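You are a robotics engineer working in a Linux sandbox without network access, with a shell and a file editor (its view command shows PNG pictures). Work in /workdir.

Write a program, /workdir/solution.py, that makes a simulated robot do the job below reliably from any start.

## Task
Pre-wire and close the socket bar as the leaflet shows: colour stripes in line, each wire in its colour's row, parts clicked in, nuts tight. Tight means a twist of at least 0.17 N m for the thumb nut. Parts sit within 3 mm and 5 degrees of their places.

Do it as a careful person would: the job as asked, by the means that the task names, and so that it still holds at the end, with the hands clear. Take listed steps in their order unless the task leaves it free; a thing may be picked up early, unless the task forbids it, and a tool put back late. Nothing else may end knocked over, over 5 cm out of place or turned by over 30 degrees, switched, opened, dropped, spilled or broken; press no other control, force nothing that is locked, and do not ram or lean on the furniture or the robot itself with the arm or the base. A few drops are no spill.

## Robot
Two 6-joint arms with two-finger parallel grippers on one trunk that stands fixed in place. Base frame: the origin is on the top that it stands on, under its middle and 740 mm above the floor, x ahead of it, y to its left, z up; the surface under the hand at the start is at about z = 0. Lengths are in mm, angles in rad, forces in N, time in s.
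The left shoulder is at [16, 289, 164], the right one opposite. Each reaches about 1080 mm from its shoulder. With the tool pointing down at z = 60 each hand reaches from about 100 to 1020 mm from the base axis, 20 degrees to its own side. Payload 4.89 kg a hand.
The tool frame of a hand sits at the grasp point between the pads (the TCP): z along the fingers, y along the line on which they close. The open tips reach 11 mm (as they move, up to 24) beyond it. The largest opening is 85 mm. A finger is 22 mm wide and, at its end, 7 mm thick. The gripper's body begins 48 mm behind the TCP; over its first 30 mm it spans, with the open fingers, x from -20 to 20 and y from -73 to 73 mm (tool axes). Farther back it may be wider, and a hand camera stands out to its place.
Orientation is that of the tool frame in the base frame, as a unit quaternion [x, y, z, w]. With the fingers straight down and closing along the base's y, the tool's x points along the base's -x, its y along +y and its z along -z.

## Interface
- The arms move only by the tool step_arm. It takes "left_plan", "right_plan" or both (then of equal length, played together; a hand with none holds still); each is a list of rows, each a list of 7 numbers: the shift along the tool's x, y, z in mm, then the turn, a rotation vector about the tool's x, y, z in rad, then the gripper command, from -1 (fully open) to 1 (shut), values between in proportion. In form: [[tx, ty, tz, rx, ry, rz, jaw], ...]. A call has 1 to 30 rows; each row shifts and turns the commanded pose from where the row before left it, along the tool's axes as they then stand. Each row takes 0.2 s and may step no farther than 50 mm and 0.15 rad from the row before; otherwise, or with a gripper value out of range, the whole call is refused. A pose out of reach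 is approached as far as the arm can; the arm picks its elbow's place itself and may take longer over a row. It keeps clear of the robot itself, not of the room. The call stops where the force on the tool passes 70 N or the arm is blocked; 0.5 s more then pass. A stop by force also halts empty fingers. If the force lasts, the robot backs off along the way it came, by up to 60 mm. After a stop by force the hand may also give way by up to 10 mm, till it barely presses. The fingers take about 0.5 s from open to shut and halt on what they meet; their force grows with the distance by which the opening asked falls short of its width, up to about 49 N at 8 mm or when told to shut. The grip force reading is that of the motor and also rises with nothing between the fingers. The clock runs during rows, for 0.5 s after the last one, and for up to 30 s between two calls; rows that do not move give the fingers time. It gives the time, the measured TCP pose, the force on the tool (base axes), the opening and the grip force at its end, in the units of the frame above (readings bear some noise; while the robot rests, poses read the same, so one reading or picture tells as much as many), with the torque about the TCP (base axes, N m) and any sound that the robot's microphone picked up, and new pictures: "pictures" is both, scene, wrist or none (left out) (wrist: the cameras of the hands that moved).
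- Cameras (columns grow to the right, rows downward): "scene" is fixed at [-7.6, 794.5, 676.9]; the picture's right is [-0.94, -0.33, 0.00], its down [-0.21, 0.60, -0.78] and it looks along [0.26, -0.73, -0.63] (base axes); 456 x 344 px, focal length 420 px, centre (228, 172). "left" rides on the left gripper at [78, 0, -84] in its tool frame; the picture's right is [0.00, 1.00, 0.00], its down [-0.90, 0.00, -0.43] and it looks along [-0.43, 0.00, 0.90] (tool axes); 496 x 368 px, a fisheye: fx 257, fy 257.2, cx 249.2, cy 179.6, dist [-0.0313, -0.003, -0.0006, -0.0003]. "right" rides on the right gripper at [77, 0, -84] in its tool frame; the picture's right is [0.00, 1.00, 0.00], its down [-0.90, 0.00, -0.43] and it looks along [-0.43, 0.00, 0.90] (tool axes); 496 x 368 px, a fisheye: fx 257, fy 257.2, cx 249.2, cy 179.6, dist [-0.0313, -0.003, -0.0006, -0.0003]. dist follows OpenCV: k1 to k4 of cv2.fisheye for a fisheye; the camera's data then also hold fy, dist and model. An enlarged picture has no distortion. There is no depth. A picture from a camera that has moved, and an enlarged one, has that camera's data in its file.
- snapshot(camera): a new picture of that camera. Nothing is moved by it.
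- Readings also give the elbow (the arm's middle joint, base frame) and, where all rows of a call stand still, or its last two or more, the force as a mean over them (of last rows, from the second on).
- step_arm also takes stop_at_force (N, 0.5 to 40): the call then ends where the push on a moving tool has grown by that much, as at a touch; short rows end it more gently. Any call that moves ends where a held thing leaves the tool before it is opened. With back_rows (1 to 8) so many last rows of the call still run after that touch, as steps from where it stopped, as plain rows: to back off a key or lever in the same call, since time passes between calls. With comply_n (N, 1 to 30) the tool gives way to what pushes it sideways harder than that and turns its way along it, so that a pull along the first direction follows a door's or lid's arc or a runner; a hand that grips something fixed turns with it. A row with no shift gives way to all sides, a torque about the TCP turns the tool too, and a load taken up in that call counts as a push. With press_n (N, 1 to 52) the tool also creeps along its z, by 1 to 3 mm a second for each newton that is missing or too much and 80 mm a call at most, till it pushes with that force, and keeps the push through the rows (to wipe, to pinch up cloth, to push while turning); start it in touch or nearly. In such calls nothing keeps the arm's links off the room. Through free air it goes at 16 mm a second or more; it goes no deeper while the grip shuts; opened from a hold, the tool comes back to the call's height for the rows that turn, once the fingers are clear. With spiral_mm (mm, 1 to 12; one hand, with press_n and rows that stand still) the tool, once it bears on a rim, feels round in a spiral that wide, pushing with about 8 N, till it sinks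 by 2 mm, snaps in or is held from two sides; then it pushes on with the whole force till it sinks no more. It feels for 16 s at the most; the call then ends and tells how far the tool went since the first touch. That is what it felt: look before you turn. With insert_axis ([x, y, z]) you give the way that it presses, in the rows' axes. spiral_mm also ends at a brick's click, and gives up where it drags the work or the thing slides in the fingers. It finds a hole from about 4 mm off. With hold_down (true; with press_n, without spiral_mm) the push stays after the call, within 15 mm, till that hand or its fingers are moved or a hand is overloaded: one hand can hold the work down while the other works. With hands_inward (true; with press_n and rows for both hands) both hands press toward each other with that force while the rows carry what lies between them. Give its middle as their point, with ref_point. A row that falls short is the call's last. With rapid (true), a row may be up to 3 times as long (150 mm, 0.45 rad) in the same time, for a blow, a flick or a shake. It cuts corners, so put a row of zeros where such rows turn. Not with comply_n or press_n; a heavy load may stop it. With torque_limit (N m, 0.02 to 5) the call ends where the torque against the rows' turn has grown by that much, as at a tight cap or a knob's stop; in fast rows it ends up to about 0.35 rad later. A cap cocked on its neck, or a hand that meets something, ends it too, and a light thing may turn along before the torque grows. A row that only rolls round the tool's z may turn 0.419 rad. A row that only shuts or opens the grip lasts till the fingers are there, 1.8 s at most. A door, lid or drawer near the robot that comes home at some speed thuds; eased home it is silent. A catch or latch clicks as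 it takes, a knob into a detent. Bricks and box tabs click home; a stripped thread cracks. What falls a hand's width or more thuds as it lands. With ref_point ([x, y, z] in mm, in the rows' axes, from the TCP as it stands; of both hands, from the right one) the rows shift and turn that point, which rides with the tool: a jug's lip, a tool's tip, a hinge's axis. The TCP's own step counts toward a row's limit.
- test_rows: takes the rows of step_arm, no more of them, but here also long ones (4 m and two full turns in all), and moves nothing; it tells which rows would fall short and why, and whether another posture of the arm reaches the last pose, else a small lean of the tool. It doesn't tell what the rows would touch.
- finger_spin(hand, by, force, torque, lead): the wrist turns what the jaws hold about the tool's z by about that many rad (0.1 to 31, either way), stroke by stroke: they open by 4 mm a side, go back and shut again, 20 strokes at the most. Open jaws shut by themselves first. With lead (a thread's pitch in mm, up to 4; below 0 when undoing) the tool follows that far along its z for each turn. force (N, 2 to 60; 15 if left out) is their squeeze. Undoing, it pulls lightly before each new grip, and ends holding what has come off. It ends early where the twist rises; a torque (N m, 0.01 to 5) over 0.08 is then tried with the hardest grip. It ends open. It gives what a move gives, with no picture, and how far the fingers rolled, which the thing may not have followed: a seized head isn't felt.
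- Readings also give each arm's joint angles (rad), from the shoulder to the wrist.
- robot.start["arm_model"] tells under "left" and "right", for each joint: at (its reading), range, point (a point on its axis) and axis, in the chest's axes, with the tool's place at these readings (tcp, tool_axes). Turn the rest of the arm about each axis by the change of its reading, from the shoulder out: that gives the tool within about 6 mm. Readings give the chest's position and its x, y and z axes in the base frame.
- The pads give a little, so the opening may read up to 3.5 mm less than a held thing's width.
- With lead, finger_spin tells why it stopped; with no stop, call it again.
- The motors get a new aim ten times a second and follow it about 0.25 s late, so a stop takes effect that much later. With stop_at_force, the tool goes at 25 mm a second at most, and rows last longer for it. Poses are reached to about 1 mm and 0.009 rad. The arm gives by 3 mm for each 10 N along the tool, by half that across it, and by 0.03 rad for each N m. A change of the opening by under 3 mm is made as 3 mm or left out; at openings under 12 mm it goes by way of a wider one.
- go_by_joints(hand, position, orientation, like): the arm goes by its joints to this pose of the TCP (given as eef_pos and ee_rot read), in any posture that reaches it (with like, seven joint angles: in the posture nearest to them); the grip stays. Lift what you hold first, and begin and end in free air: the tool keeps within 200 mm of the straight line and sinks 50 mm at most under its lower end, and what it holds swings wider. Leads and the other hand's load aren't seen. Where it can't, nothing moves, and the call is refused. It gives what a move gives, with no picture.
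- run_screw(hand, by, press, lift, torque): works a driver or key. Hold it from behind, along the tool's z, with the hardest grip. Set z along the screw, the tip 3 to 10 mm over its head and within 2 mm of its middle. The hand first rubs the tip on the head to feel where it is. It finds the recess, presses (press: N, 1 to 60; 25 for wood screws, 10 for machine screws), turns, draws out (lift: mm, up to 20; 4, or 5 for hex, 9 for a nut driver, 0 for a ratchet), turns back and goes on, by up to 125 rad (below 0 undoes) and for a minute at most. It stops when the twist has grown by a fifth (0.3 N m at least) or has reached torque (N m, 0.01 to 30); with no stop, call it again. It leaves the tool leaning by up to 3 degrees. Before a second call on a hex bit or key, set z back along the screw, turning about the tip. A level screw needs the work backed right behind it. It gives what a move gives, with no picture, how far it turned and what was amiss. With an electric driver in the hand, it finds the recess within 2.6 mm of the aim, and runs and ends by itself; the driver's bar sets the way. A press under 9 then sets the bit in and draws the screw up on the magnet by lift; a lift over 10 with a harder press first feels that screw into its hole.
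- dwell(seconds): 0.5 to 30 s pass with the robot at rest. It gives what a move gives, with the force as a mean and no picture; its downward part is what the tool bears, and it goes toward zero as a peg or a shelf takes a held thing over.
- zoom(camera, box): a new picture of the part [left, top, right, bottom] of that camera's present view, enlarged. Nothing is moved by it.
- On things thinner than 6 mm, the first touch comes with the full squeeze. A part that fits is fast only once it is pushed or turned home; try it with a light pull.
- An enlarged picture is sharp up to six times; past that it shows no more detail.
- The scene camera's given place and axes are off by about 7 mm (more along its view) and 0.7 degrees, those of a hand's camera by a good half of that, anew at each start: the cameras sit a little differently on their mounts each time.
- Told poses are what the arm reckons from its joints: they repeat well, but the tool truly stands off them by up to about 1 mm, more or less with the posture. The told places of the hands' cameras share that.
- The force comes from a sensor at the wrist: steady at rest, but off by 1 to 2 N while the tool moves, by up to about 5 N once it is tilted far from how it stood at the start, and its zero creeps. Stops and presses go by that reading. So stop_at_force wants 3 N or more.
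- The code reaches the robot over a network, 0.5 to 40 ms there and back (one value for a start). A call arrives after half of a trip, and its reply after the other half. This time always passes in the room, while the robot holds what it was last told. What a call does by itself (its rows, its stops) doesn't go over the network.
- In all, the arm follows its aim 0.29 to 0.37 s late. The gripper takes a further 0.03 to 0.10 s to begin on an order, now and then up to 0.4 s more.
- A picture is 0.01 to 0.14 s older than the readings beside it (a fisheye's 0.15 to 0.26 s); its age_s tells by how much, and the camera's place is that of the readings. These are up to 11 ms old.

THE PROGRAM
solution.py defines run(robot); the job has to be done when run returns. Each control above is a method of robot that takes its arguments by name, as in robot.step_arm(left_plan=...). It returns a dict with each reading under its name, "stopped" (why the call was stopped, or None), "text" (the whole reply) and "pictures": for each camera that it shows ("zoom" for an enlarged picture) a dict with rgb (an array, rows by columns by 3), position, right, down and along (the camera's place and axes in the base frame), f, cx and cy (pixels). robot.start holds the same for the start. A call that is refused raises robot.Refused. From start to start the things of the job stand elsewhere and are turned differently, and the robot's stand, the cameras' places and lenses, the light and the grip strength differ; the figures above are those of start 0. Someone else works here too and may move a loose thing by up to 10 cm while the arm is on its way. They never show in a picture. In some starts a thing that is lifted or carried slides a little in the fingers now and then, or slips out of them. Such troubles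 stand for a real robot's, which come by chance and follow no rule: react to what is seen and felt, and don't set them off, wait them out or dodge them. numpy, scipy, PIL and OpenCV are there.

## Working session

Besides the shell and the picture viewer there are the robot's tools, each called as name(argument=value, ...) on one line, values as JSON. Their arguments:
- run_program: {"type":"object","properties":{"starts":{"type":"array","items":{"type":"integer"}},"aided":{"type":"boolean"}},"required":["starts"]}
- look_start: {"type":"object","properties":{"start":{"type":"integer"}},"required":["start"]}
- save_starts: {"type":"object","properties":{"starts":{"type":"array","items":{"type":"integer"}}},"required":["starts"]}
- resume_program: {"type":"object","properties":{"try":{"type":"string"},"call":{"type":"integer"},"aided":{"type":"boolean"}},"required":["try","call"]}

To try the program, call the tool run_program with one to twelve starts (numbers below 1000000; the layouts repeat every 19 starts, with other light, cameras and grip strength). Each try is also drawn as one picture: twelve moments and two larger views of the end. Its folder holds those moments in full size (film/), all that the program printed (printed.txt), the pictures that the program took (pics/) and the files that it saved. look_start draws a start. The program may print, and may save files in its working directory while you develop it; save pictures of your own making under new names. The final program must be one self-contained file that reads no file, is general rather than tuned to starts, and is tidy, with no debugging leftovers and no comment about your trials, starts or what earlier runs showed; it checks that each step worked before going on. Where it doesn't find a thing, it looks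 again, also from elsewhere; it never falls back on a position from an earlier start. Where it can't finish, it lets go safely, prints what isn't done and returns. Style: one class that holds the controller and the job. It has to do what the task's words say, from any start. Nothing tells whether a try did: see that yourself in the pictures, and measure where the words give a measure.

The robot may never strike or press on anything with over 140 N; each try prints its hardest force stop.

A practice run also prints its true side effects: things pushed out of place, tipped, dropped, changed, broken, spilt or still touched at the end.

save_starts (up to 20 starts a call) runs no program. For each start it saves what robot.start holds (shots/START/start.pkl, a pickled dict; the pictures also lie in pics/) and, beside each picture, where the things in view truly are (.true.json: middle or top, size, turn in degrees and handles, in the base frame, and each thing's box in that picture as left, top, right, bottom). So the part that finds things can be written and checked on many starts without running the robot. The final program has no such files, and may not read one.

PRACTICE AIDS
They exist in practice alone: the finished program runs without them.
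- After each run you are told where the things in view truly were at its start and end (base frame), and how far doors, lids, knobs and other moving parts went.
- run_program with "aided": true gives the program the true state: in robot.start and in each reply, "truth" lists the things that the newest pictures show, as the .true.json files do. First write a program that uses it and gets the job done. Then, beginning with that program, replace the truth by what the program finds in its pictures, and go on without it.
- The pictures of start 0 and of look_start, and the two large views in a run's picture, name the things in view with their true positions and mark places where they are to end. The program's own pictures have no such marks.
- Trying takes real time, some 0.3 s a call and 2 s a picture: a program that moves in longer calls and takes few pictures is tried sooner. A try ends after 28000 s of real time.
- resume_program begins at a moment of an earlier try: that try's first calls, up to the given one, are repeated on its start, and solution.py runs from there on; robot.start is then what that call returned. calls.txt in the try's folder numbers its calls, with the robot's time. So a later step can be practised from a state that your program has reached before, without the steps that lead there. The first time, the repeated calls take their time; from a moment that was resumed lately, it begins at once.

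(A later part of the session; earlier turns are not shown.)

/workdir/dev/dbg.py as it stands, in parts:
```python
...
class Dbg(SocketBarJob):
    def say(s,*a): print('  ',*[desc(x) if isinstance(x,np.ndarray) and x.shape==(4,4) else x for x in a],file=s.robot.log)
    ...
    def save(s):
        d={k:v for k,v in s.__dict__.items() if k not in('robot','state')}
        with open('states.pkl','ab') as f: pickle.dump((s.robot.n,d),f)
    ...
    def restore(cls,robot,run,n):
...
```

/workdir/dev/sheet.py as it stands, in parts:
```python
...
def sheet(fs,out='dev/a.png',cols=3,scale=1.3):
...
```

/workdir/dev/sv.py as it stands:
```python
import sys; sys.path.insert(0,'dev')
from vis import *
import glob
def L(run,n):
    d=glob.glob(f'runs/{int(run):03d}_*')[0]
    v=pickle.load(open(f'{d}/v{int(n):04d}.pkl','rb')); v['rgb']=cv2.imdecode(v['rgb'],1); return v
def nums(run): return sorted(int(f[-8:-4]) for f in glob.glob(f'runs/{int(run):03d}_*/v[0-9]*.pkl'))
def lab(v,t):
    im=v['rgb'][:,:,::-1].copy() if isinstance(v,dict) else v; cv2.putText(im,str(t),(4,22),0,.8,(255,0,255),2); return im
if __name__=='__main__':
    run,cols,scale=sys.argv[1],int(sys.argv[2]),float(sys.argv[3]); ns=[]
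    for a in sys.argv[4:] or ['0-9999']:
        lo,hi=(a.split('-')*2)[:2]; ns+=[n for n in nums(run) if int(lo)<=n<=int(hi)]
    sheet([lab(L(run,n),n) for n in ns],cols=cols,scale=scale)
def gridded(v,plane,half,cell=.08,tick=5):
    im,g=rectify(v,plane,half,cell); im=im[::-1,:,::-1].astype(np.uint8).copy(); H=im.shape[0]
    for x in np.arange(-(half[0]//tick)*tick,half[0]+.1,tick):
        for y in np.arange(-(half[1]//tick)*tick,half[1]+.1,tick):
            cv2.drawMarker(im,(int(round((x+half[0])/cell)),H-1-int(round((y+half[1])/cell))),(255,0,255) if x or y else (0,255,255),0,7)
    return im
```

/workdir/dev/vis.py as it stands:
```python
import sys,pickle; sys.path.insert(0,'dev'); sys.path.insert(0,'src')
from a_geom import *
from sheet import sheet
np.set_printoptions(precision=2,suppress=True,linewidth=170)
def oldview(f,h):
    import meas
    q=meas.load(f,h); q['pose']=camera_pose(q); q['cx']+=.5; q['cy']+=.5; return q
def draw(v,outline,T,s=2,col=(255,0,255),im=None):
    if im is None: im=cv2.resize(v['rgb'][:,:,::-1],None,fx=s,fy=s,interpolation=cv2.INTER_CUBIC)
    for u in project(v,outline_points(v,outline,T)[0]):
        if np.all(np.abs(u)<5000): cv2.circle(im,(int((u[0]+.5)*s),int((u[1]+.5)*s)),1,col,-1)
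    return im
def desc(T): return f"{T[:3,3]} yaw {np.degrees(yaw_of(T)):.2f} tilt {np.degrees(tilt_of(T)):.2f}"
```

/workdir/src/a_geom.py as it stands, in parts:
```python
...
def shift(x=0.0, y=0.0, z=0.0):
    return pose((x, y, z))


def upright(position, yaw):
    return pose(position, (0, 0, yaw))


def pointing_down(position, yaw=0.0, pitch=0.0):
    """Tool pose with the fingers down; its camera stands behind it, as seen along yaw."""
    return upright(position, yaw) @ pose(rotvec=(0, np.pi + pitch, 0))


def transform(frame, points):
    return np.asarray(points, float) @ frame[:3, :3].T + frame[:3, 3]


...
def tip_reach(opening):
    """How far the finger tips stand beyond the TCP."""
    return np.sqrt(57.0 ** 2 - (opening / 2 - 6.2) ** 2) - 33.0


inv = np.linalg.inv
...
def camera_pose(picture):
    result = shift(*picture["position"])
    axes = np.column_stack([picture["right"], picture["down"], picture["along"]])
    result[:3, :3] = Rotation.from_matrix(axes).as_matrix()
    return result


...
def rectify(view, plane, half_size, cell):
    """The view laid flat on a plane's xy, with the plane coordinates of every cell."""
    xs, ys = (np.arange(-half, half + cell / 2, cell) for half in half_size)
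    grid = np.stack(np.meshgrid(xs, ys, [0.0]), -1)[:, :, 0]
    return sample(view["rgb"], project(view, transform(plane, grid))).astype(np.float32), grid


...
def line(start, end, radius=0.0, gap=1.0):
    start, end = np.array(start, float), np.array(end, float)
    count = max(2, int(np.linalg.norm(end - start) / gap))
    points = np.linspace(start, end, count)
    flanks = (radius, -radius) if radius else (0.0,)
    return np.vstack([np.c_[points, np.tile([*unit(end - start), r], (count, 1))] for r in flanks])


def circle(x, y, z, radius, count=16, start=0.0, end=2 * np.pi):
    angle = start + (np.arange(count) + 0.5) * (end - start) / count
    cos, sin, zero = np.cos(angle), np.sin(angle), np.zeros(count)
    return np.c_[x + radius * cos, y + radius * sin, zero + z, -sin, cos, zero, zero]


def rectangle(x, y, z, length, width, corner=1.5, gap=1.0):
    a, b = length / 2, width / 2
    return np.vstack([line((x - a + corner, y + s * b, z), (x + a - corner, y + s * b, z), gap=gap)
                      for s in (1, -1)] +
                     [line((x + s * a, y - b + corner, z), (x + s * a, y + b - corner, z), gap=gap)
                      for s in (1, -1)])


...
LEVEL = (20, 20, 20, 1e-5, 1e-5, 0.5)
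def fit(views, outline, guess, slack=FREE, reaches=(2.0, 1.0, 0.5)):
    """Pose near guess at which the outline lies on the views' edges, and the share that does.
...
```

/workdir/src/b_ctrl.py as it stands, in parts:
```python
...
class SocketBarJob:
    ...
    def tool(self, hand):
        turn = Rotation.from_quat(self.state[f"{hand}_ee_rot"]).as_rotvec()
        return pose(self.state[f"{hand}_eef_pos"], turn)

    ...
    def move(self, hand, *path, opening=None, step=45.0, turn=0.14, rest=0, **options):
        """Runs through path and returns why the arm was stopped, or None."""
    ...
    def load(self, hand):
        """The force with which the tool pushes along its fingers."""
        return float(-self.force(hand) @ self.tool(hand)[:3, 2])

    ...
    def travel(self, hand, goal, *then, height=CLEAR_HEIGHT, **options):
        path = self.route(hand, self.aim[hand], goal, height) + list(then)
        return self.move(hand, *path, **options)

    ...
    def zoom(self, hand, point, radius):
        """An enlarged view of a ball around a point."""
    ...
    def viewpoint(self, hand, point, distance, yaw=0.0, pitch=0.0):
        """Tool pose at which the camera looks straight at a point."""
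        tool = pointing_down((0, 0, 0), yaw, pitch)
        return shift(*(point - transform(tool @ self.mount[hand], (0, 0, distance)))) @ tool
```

View /workdir/dev/a.png

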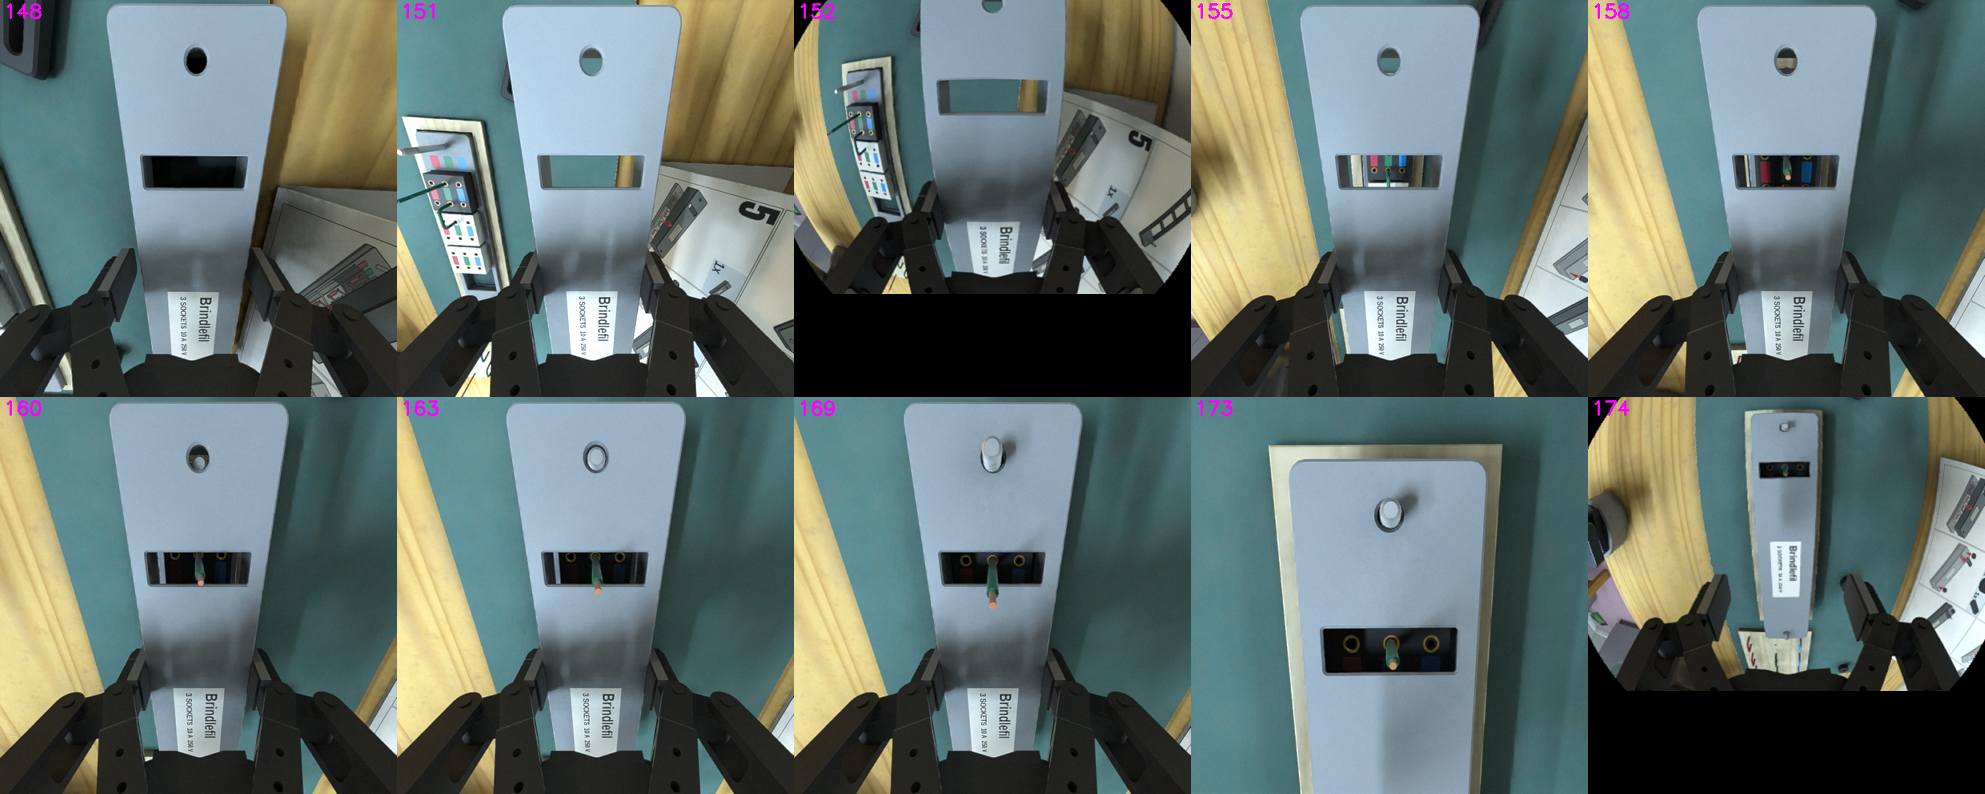

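```bash
cd /workdir
cat > dev/t4.py <<'E'
def stadium(z,length,width):
    a,r=(length-width)/2,width/2
    return np.vstack([line((s*r,-a,z),(s*r,a,z)) for s in (1,-1)]+[circle(0,a,z,r,8,0,np.pi),circle(0,-a,z,r,8,np.pi,2*np.pi)])
BUSH=np.vstack([stadium(-1.3,35.5,5.7),rectangle(0,0,-1,19,49.5,5)])
NUT=np.vstack([circle(0,0,0,3.25),circle(0,0,0,12.25,36)])
def run(robot):
  j=Dbg.restore(robot,20,172); h='right'
  try:
    bar=upright((301.6,-30.3,20.2),np.radians(89.95))
    Tb=upright((386.7,163,21),np.radians(160.5))
    G=Tb@pointing_down((0,0,tip_reach(19)-5.5),-np.pi/2)
    j.travel(h,shift(z=45)@G,G,opening=34,rest=2,height=170)
    v=j.zoom(h,Tb[:3,3],34)
    T,q=fit([v],BUSH,Tb,LEVEL); j.say(T,q)
    j.move(h,opening=0)
    j.move(h,shift(z=110)@G,rest=2)
    g=j.tool(h)@inv(G)@T
    v=j.zoom(h,g[:3,3],34)
    T2,q=fit([v],BUSH,g,(3,3,3,.03,.01,.02)); held=inv(v['tool'])@T2; j.say(inv(g)@T2,q)
    goal=bar@upright((84,0,41),np.pi)@inv(held)
    j.travel(h,shift(z=60)@goal,height=170,rest=2)
    for dz in (60,45,20,14,11,8,5,2,-1,-4,-7):
        j.move(h,shift(z=dz)@goal,step=6,rest=2); j.say(dz,inv(bar)@j.tool(h)@held)
        if dz in(60,45,-7):
            g=j.tool(h)@held; v=j.zoom(h,g[:3,3],34)
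    j.move(h,shift(z=j.load(h)/3)@j.aim[h],rest=2)
    j.move(h,opening=30)
    j.move(h,shift(z=60)@j.aim[h],rest=2)
    j.zoom(h,transform(bar,(90,0,50)),50)
    Tn=upright((390.4,-105.1,23),0)
    G=Tn@pointing_down((0,0,tip_reach(24)-11),0)
    j.travel(h,shift(z=45)@G,G,opening=38,rest=2,height=170)
    v=j.zoom(h,Tn[:3,3],22)
    T,q=fit([v],NUT,Tn,LEVEL); j.say(T,q)
    j.move(h,opening=0)
    j.move(h,shift(z=110)@G,rest=2)
    g=j.tool(h)@inv(G)@T
    v=j.zoom(h,g[:3,3],22)
    T2,q=fit([v],NUT,g,(3,3,3,.01,.03,1e-5)); held=inv(v['tool'])@T2; j.say(inv(g)@T2,q,held)
    goal=upright((301.5,-152.4,74.2+15),0)@inv(held)
    j.travel(h,shift(z=10)@goal,height=170,rest=2)
    for dz in (3,0,-2,-4,-6):
        j.move(h,shift(z=dz)@goal,step=6,rest=2); j.say(dz,j.tool(h)@held)
    j.zoom(h,transform(j.tool(h),held[:3,3]),22)
  except Exception: j.say(traceback.format_exc())
E
./mk t4
```

```text
(no output)
```

resume_program(try="020_start0", call=172)

```text
start 0: the program ran to its end; ended at 344 s after 37 calls; force stops 0; side effects: bar nut1 is still touched; picture: runs/021_start0/film.png
truly, at the start (base frame, mm): back cover middle [469.0, 19.0, 28.0], turned -87.0 degrees; switch module middle [216.0, 264.0, 21.0], turned 23.0 degrees; socket module middle [199.0, 77.0, 21.0], turned 88.0 degrees; socket module middle [324.0, 246.0, 21.0], turned -41.0 degrees; socket module middle [206.0, 388.0, 13.0], turned -147.0 degrees; green link wire middle [280.0, -232.0, 24.0], turned -90.0 degrees; green link wire middle [280.0, -286.0, 24.0], turned -90.0 degrees; green link wire middle [280.0, -340.0, 24.0], turned -90.0 degrees; blue link wire middle [325.0, -232.0, 24.0], turned -90.0 degrees; blue link wire middle [325.0, -286.0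, 24.0], turned -90.0 degrees; blue link wire middle [325.0, -340.0, 24.0], turned -90.0 degrees; red link wire middle [235.0, -232.0, 24.0], turned -90.0 degrees; red link wire middle [235.0, -286.0, 24.0], turned -90.0 degrees; red link wire middle [235.0, -340.0, 24.0], turned -90.0 degrees; red tail wire middle [233.0, -380.0, 45.0], turned -90.0 degrees; green tail wire middle [278.0, -380.0, 45.0], turned -90.0 degrees
truly, at the end (base frame, mm): back cover middle [300.0, -30.0, 41.0], turned -90.0 degrees; switch module middle [301.0, 41.0, 22.0], turned -90.0 degrees; socket module middle [301.0, -7.0, 22.0], turned -90.0 degrees; socket module middle [301.0, -55.0, 22.0], turned -90.0 degrees; socket module middle [206.0, 388.0, 13.0], turned -147.0 degrees; green link wire middle [301.0, 17.0, 41.0], turned -89.0 degrees; green link wire middle [280.0, -286.0, 24.0], turned -90.0 degrees; green link wire middle [280.0, -340.0, 24.0], turned -90.0 degrees; blue link wire middle [325.0, -232.0, 24.0], turned -90.0 degrees; blue link wire middle [325.0, -286.0, 24.0], turned -90.0 degrees; blue link wire middle [325.0, -340.0, 24.0], turned -90.0 degrees; red link wire middle [235.0, -232.0, 24.0], turned -90.0 degrees; red link wire middle [235.0, -286.0, 24.0], turned -90.0 degrees; red link wire middle [235.0, -340.0, 24.0], turned -90.0 degrees; red tail wire middle [233.0, -380.0, 45.0], turned -90.0 degrees; green tail wire middle [301.0, 53.0, 63.0], turned -90.0 degrees
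```

```bash
cd /workdir && cat runs/021_start0/log.txt | cut -c1-220; python3 dev/sv.py 21 5 .8
```

```text
#173 297s step_a r [386.1, 162.8, 37.9] y70.7 t0.4 F[0.0, -0.3, 0.4] o34.0 g0.1  
#174 298s step_a r [386.1, 162.8, 37.9] y70.7 t0.4 F[-0.2, -0.1, 0.4] o34.0 g0.1  
   [386.61 163.03  20.3 ] yaw 160.34 tilt 0.00 0.9705882352941176
#176 299s step_a r [386.1, 162.8, 38.0] y70.7 t0.4 F[0.0, -0.1, 0.4] o18.8 g48.4  
#177 301s step_a r [386.7, 163.1, 148.1] y70.7 t0.4 F[-0.4, 0.1, -0.4] o18.8 g49.1  
   [ 0.44 -4.92 -5.61] yaw 1.05 tilt 5.99 0.8588235294117647
#179 306s step_a r [304.7, 53.5, 145.7] y179.2 t5.5 F[-0.2, -0.1, 0.2] o18.8 g48.9  
#180 307s step_a r [304.7, 53.5, 145.7] y179.2 t5.5 F[0.1, -0.1, 0.3] o18.8 g49.1  
   60 [ 83.38  -0.43 100.  ] yaw -179.84 tilt 0.48
#182 309s step_a r [304.5, 53.7, 130.6] y179.2 t5.5 F[-0.3, -0.3, 0.6] o18.8 g48.2  
   45 [83.58 -0.23 84.9 ] yaw -179.84 tilt 0.48
#184 311s step_a r [304.9, 53.9, 106.1] y179.2 t5.5 F[0.7, 0.2, -0.2] o18.8 g49.1  
   20 [83.78 -0.63 60.4 ] yaw -179.84 tilt 0.48
#185 312s step_a r [304.7, 53.8, 99.3] y179.2 t5.5 F[0.1, -0.4, 0.2] o18.8 g48.2  
   14 [83.68 -0.43 53.6 ] yaw -179.84 tilt 0.48
#186 314s step_a r [304.6, 53.7, 96.6] y179.2 t5.5 F[0.8, -0.4, 0.4] o18.8 g48.2  
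   11 [83.58 -0.33 50.9 ] yaw -179.84 tilt 0.48
#187 315s step_a r [304.7, 53.9, 93.5] y179.2 t5.5 F[0.2, -0.8, 0.4] o18.8 g49.2  
   8 [83.78 -0.43 47.8 ] yaw -179.84 tilt 0.48
#188 316s step_a r [304.7, 53.8, 91.3] y179.2 t5.4 F[-0.1, -0.3, 2.4] o18.8 g49.1  
   5 [83.63 -0.38 45.6 ] yaw -179.84 tilt 0.64
#189 317s step_a r [304.8, 53.9, 91.2] y179.3 t5.4 F[-1.0, -2.2, 10.9] o18.8 g48.4  
   2 [83.77 -0.48 45.5 ] yaw -179.72 tilt 0.58
#190 319s step_a r [304.7, 54.0, 90.4] y179.3 t5.4 F[-1.8, -2.8, 15.2] o18.8 g49.2  
   -1 [83.92 -0.38 44.7 ] yaw -179.72 tilt 0.54
#191 320s step_a r [304.7, 54.1, 90.3] y179.3 t5.6 F[-3.2, -4.6, 22.9] o18.8 g48.7  
   -4 [84.02 -0.48 44.59] yaw -179.72 tilt 0.33
#192 321s step_a r [304.6, 54.2, 90.2] y179.3 t6.0 F[-1.6, -5.5, 29.7] o18.8 g49.0  
   -7 [84.17 -0.53 44.47] yaw -179.71 tilt 0.07
#194 322s step_a r [304.3, 54.2, 90.3] y179.2 t6.0 F[1.7, -0.3, 5.1] o18.8 g49.5  
#195 324s step_a r [304.3, 53.9, 90.1] y179.2 t6.0 F[-0.3, 0.0, 0.5] o29.6 g0.1  
#196 325s step_a r [304.7, 53.7, 148.6] y179.2 t5.7 F[0.2, -0.3, 0.1] o29.6 g0.0  
#198 332s step_a r [390.9, -105.6, 34.2] y0.3 t0.4 F[-0.2, 0.3, 0.2] o37.6 g0.0  
   [ 391.32 -104.4    22.09] yaw 0.01 tilt 0.00 1.0
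#200 333s step_a r [390.8, -105.6, 34.3] y0.3 t0.4 F[-0.4, 0.3, 0.2] o24.8 g48.9  
#201 335s step_a r [391.8, -105.4, 144.0] y0.3 t0.4 F[0.1, 0.6, 0.1] o24.8 g49.0  
   [-0.08 -0.02  1.25] yaw 0.00 tilt 0.99 0.9423076923076923 [-1.15  0.55 13.12] yaw 179.93 tilt 178.94
#203 337s step_a r [301.7, -153.3, 111.3] y0.3 t1.6 F[-0.8, 0.9, 1.3] o24.8 g49.2  
#204 339s step_a r [302.0, -153.5, 104.3] y0.3 t1.6 F[0.1, 0.8, 0.6] o24.8 g49.0  
   3 [ 302.78 -152.98   91.15] yaw 0.42 tilt 0.61
#205 340s step_a r [301.7, -153.3, 101.1] y0.3 t1.6 F[-0.1, -0.1, 0.8] o24.8 g49.1  
   0 [ 302.48 -152.78   87.95] yaw 0.42 tilt 0.61
#206 341s step_a r [302.1, -153.1, 100.0] y0.3 t1.6 F[0.3, 0.7, 2.7] o24.8 g48.7  
   -2 [ 302.88 -152.55   86.85] yaw 0.42 tilt 0.57
#207 343s step_a r [302.1, -153.1, 97.9] y0.3 t1.6 F[0.8, 1.7, 0.5] o24.8 g48.6  
   -4 [ 302.88 -152.55   84.75] yaw 0.42 tilt 0.57
#208 344s step_a r [301.7, -153.1, 95.5] y0.3 t1.6 F[-0.3, 0.1, 0.8] o24.8 g48.9  
   -6 [ 302.48 -152.58   82.35] yaw 0.42 tilt 0.61
```

View /workdir/dev/a.png

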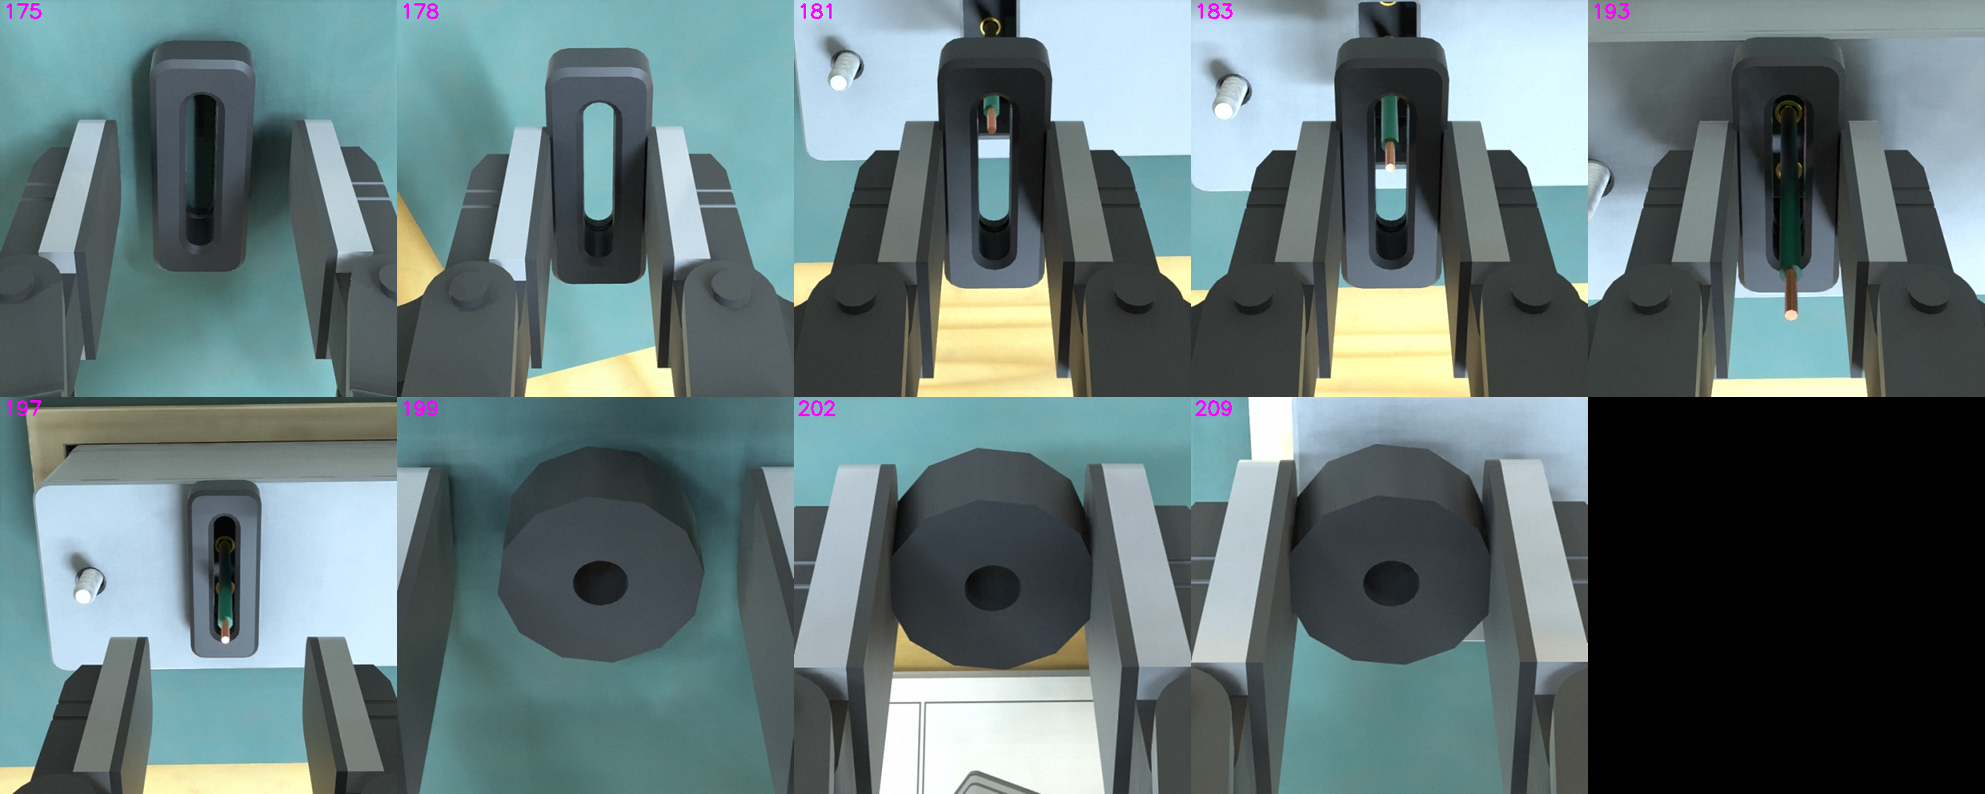

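```bash
cd /workdir && cat > dev/t4.py <<'E'
def run(robot):
  j=Dbg.restore(robot,21,208); h='right'
  try:
    bar=upright((301.2,-30.8,20.2),np.radians(89.95))
    for k in range(4):
        j.move(h,shift(z=-1.5)@j.aim[h],rest=2)
        if j.load(h)>3: break
    for k in range(3):
        j.state=j.robot.finger_spin(hand=h,by=31,force=15,torque=0.25,lead=1.0)
        j.say(j.state['text'][:0],{k:v for k,v in j.state.items() if not k.startswith(('left','right','chest','text','pict'))})
        j.aim[h]=j.tool(h); j.opening[h]=j.state[h+'_opening']; j.save()
        j.zoom(h,transform(j.tool(h),(0,0,13)),25)
        if 'twist' in j.state['text'] or j.state['stopped']: break
    j.move(h,shift(z=60)@j.aim[h],rest=2)
    j.zoom(h,transform(bar,(-122,0,50)),25)
    G=bar@pointing_down((84,0,41+6+23.5),-np.pi/2)
    j.travel(h,shift(z=50)@G,opening=9,rest=2,height=170)
    j.zoom(h,transform(bar,(84,0,50)),35)
    for dz in (3,0,-2,-4,-6,-8,-10,-12,-14,-16):
        j.move(h,shift(z=dz)@G,step=10,rest=2)
    j.move(h,shift(z=50)@G,rest=2)
    j.zoom(h,transform(bar,(84,0,50)),35)
    j.travel(h,j.viewpoint(h,transform(bar,(84,0,45)),200,0,-.6),opening=60,rest=2)
    j.zoom(h,transform(bar,(100,0,50)),35)
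    j.travel(h,j.viewpoint(h,transform(bar,(-122,0,45)),200,0,-.6),rest=2)
    j.zoom(h,transform(bar,(-122,0,45)),25)
  except Exception: j.say(traceback.format_exc())
E
./mk t4
```

```text
(no output)
```

resume_program(try="021_start0", call=208)

```text
start 0: the program ran to its end; ended at 532 s after 28 calls; force stops 0; side effects: none; picture: runs/022_start0/film.png
truly, at the start (base frame, mm): back cover middle [469.0, 19.0, 28.0], turned -87.0 degrees; switch module middle [216.0, 264.0, 21.0], turned 23.0 degrees; socket module middle [199.0, 77.0, 21.0], turned 88.0 degrees; socket module middle [324.0, 246.0, 21.0], turned -41.0 degrees; socket module middle [206.0, 388.0, 13.0], turned -147.0 degrees; green link wire middle [280.0, -232.0, 24.0], turned -90.0 degrees; green link wire middle [280.0, -286.0, 24.0], turned -90.0 degrees; green link wire middle [280.0, -340.0, 24.0], turned -90.0 degrees; blue link wire middle [325.0, -232.0, 24.0], turned -90.0 degrees; blue link wire middle [325.0, -286.0, 24.0], turned -90.0 degrees; blue link wire middle [325.0, -340.0, 24.0], turned -90.0 degrees; red link wire middle [235.0, -232.0, 24.0], turned -90.0 degrees; red link wire middle [235.0, -286.0, 24.0], turned -90.0 degrees; red link wire middle [235.0, -340.0, 24.0], turned -90.0 degrees; red tail wire middle [233.0, -380.0, 45.0], turned -90.0 degrees; green tail wire middle [278.0, -380.0, 45.0], turned -90.0 degrees
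truly, at the end (base frame, mm): back cover middle [300.0, -30.0, 41.0], turned -90.0 degrees; switch module middle [300.0, 42.0, 22.0], turned -90.0 degrees; socket module middle [206.0, 388.0, 13.0], turned -147.0 degrees; green link wire middle [280.0, -286.0, 24.0], turned -90.0 degrees; green link wire middle [280.0, -340.0, 24.0], turned -90.0 degrees; blue link wire middle [325.0, -232.0, 24.0], turned -90.0 degrees; blue link wire middle [325.0, -286.0, 24.0], turned -90.0 degrees; blue link wire middle [325.0, -340.0, 24.0], turned -90.0 degrees; red link wire middle [235.0, -232.0, 24.0], turned -90.0 degrees; red link wire middle [235.0, -286.0, 24.0], turned -90.0 degrees; red link wire middle [235.0, -340.0, 24.0], turned -90.0 degrees; red tail wire middle [233.0, -379.0, 45.0], turned -90.0 degrees; green tail wire middle [300.0, 54.0, 63.0], turned -90.0 degrees; blue tail wire middle [322.0, -379.0, 45.0], turned -90.0 degrees; cable bush middle [299.0, 54.0, 66.0], turned -90.0 degrees; thumb nut middle [301.0, -152.0, 69.0], turned -70.0 degrees
```

```bash
cd /workdir && cat runs/022_start0/log.txt | cut -c1-620; python3 dev/sv.py 22 4 .9
```

```text
#209 345s step_a r [301.8, -153.0, 94.2] y0.3 t1.6 F[-0.6, 0.1, -0.1] o24.8 g48.4  
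#210 346s step_a r [301.8, -153.0, 94.2] y0.3 t1.6 F[-1.7, -1.2, 6.6] o24.8 g49.3  
#211 410s finger r [302.2, -153.0, 92.0] y-129.1 t1.5 F[0.0, -0.2, 0.4] o37.2 g0.0 {'by': 31, 'force': 15, 'torque': 0.25, 'lead': 1.0}  fingers rolled: 17.977 strokes: 7
    {'stopped': None, 'time': 409.7, 'fingers rolled': 17.977, 'strokes': 7}
#213 471s finger r [301.2, -153.4, 91.5] y-128.4 t0.9 F[0.2, 0.2, 0.5] o36.0 g0.0 {'by': 31, 'force': 15, 'torque': 0.25, 'lead': 1.0}  fingers rolled: 15.708 strokes: 6
    {'stopped': None, 'time': 471.2, 'fingers rolled': 15.708, 'strokes': 6}
#215 506s finger r [301.6, -153.1, 91.1] y35.2 t0.9 F[-0.5, 0.5, 0.4] o36.0 g0.0 {'by': 31, 'force': 15, 'torque': 0.25, 'lead': 1.0} the twist at the wrist rose to the torque asked for fingers rolled: 4.398 strokes: 4
    {'stopped': 'the twist at the wrist rose to the torque asked for', 'time': 506.1, 'fingers rolled': 4.398, 'strokes': 4}
#217 508s step_a r [301.1, -153.6, 151.1] y35.2 t0.9 F[-0.4, 0.3, -0.2] o36.0 g0.1  
#219 511s step_a r [301.5, 52.8, 141.0] y-0.1 t0.2 F[0.2, -0.1, 0.0] o8.4 g0.0  
#221 513s step_a r [301.4, 53.3, 97.0] y-0.1 t0.2 F[0.2, 0.3, 7.5] o8.4 g0.0  
#222 514s step_a r [301.6, 53.5, 96.8] y0.1 t0.2 F[-1.9, -2.4, 13.5] o8.4 g0.2  
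#223 515s step_a r [301.6, 53.5, 96.7] y0.1 t0.3 F[-0.1, -3.0, 17.9] o8.4 g0.2  
#224 516s step_a r [301.6, 53.4, 95.8] y0.1 t0.1 F[-0.8, -4.3, 21.6] o8.8 g1.5   heard: snap
#225 518s step_a r [301.6, 53.5, 95.7] y0.1 t0.2 F[-1.6, -4.5, 25.7] o8.8 g1.2  
#226 519s step_a r [301.6, 53.6, 95.7] y0.1 t0.2 F[-2.2, -5.4, 30.6] o8.8 g2.3  
#227 520s step_a r [301.6, 53.8, 95.6] y0.1 t0.2 F[-3.3, -6.4, 35.8] o9.2 g2.8  
#228 522s step_a r [301.7, 53.7, 95.6] y0.1 t0.3 F[-5.6, -4.7, 40.2] o8.8 g2.4  
#229 523s step_a r [301.8, 53.8, 95.6] y-0.0 t0.3 F[-6.2, -6.2, 45.5] o9.2 g2.9  
#230 524s step_a r [301.9, 53.9, 95.5] y-0.0 t0.3 F[-6.6, -6.5, 50.3] o9.2 g4.2  
#231 526s step_a r [301.1, 52.3, 141.1] y-0.1 t0.2 F[0.3, 0.1, 0.1] o8.4 g0.1  
#233 529s step_a r [241.3, 52.2, 141.5] y-0.0 t34.2 F[1.0, -1.5, -0.1] o60.4 g0.2  
#235 532s step_a r [240.8, -153.5, 141.5] y0.0 t34.2 F[0.9, -1.9, 0.1] o60.4 g0.0  
```

View /workdir/dev/a.png

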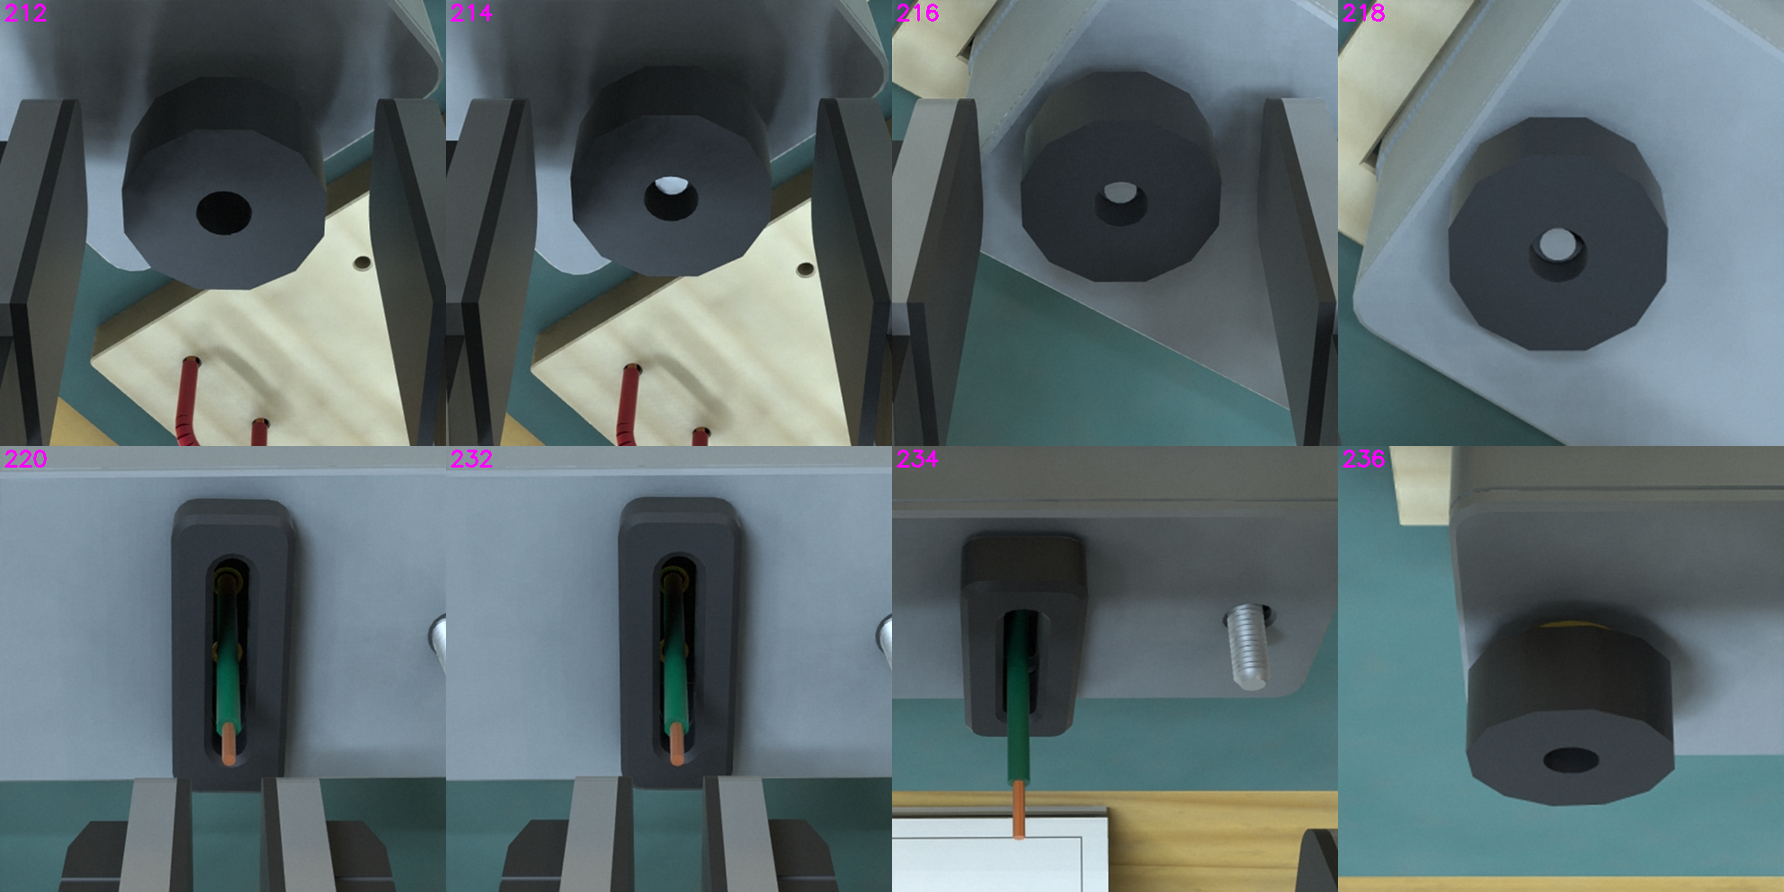

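```bash
cd /workdir
python3 - <<'E'
import json,numpy as np
for i in range(19):
    T={}
    for s in (i,*[k for k in range(100,120) if k%19==i]):
      for c in ['scene','left','right']:
        for t in json.load(open(f'shots/{s}/pics/000_{c}.true.json'))['things']:
            T[(t['name'],tuple(t['centre']))]=t
    o=[]
    for (n,c),t in T.items():
        l,r=np.hypot(c[0]-60,c[1]-420),np.hypot(c[0]-60,c[1]+420)
        if 'module' in n: o.append(f"m({c[0]:.0f},{c[1]:.0f},{c[2]:.0f}{' t%d'%t['tilt'] if t['tilt'] else ''}{' L%.0f R%.0f!'%(l,r) if l<240 and r>800 else ''})")
        elif n.startswith('green tail'): o.append(f"gt({c[0]:.0f},{c[1]:.0f})")
        elif 'wire' not in n: o.append(f"{n.split()[-1][:4]}({c[0]:.0f},{c[1]:.0f},{t['yaw']:.0f})"+(str(t['size']) if 'leaf' in n else ''))
    print(i,' '.join(o))
E
```

```text
0 cove(469,19,-87) m(216,264,21) m(199,77,21) m(324,246,21) m(206,388,13 L149 R821!) gt(278,-380)
1 cove(440,-110,-89) m(230,13,21) m(248,172,21) m(141,270,13) m(346,49,21) gt(278,-480)
2 cove(390,40,-89) m(257,221,21) m(179,34,21) m(184,409,19 t16 L124 R838!) m(270,342,21) gt(228,-331)
3 cove(390,40,-89) m(186,212,21) m(158,9,21) m(298,387,21) m(223,414,18 t14 L163 R850!) gt(228,-330)
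4 cove(440,90,-89) m(201,374,21 L148 R806!) m(261,284,21) m(308,434,21) m(336,261,21) gt(278,-280)
5 cove(390,140,-89) m(200,440,21 L141 R871!) m(211,340,21) m(221,516,18 t11 L187 R950!) m(304,456,21) bush(386,318,19) nut(411,-89,65) nut(341,-209,-85) leaf(572,168,-90)[420.0, 193.0, 265.0] gt(228,-230)
6 cove(409,-50,-89) m(241,464,21 L186 R902!) m(273,542,13) m(335,355,21) gt(278,-230) m(227,216,21)
7 cove(440,-10,-89) m(231,238,21) m(234,163,21) m(167,372,13) m(334,303,21) gt(278,-380)
8 cove(377,-3,-88) m(188,287,21) m(169,180,21) m(304,363,21) m(224,388,21 L167 R824!) bush(360,225,75) nut(313,-84,-118) nut(408,-208,-140) leaf(561,7,-90)[420.0, 193.0, 265.0] boar(295,20,-90) gt(228,-330)
9 cove(425,113,86) m(309,372,21) m(217,262,21) m(343,461,19 t16) m(217,434,21 L158 R868!) gt(278,-280)
10 cove(425,206,-91) m(207,235,21) m(210,34,21) m(289,459,19 t18 L232 R908!) m(327,298,21) gt(278,-280)
11 cove(440,140,-89) m(265,477,21 L213 R920!) m(219,365,21 L168 R801!) m(340,469,21) m(335,355,21) gt(278,-230)
12 cove(440,40,-89) m(233,371,21 L180 R810!) m(224,215,21) m(298,453,13) m(325,303,21) gt(278,-330)
13 cove(413,89,76) m(250,440,21 L191 R881!) m(210,240,21) m(259,512,19 t13 L219 R953!) m(352,555,13) gt(278,-230)
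14 cove(440,90,-89) m(284,378,21 L228 R829!) m(211,395,21 L153 R829!) m(357,409,21) m(330,265,21) gt(278,-280)
15 cove(440,-10,-89) m(301,209,21) m(234,154,21) m(221,364,19 t12 L170 R800!) m(322,400,13) gt(278,-380)
16 cove(440,-10,-89) m(216,267,21) m(202,133,21) m(343,203,21) m(276,378,16 t8 L220 R827!) gt(278,-380)
17 cove(440,90,-89) m(208,401,21 L149 R834!) m(251,325,21) m(321,402,21) m(340,319,21) gt(278,-280)
18 cove(376,-19,-90) m(205,284,21) m(218,139,21) m(335,290,21) m(252,394,13 L194 R836!) gt(278,-380)
```

```bash
cd /workdir && cat > dev/col1.py <<'E'
import sys,json; sys.path.insert(0,'dev')
from sv import *
ims=[]
for s in list(range(19))+list(range(100,120)):
    st=pickle.load(open(f'shots/{s}/start.pkl','rb'))
    for h in ('left','right'):
        th=json.load(open(f'shots/{s}/pics/000_{h}.true.json'))['things']
        v=dict(st['pictures'][h]); v['pose']=camera_pose(v)
        cov=[t for t in th if t['name']=='back cover']
        gt=[t for t in th if t['name'].startswith('green tail')]
        if not cov: continue
        c=np.array(cov[0]['centre'])
        if np.hypot(*(v['pose'][:2,3]-c[:2]+(120,0)))<230 and len(ims)<15:
            im,g=rectify(v,upright((350,c[1]-30,23),-np.pi/2),(300,200),1.0); im=im[::-1,:,::-1].astype(np.uint8).copy()
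            ims.append(lab(im,f'{s}{h[0]}'))
sheet(ims,cols=3,scale=1)
print(len(ims))
E
python3 dev/col1.py
```

```text
15
```

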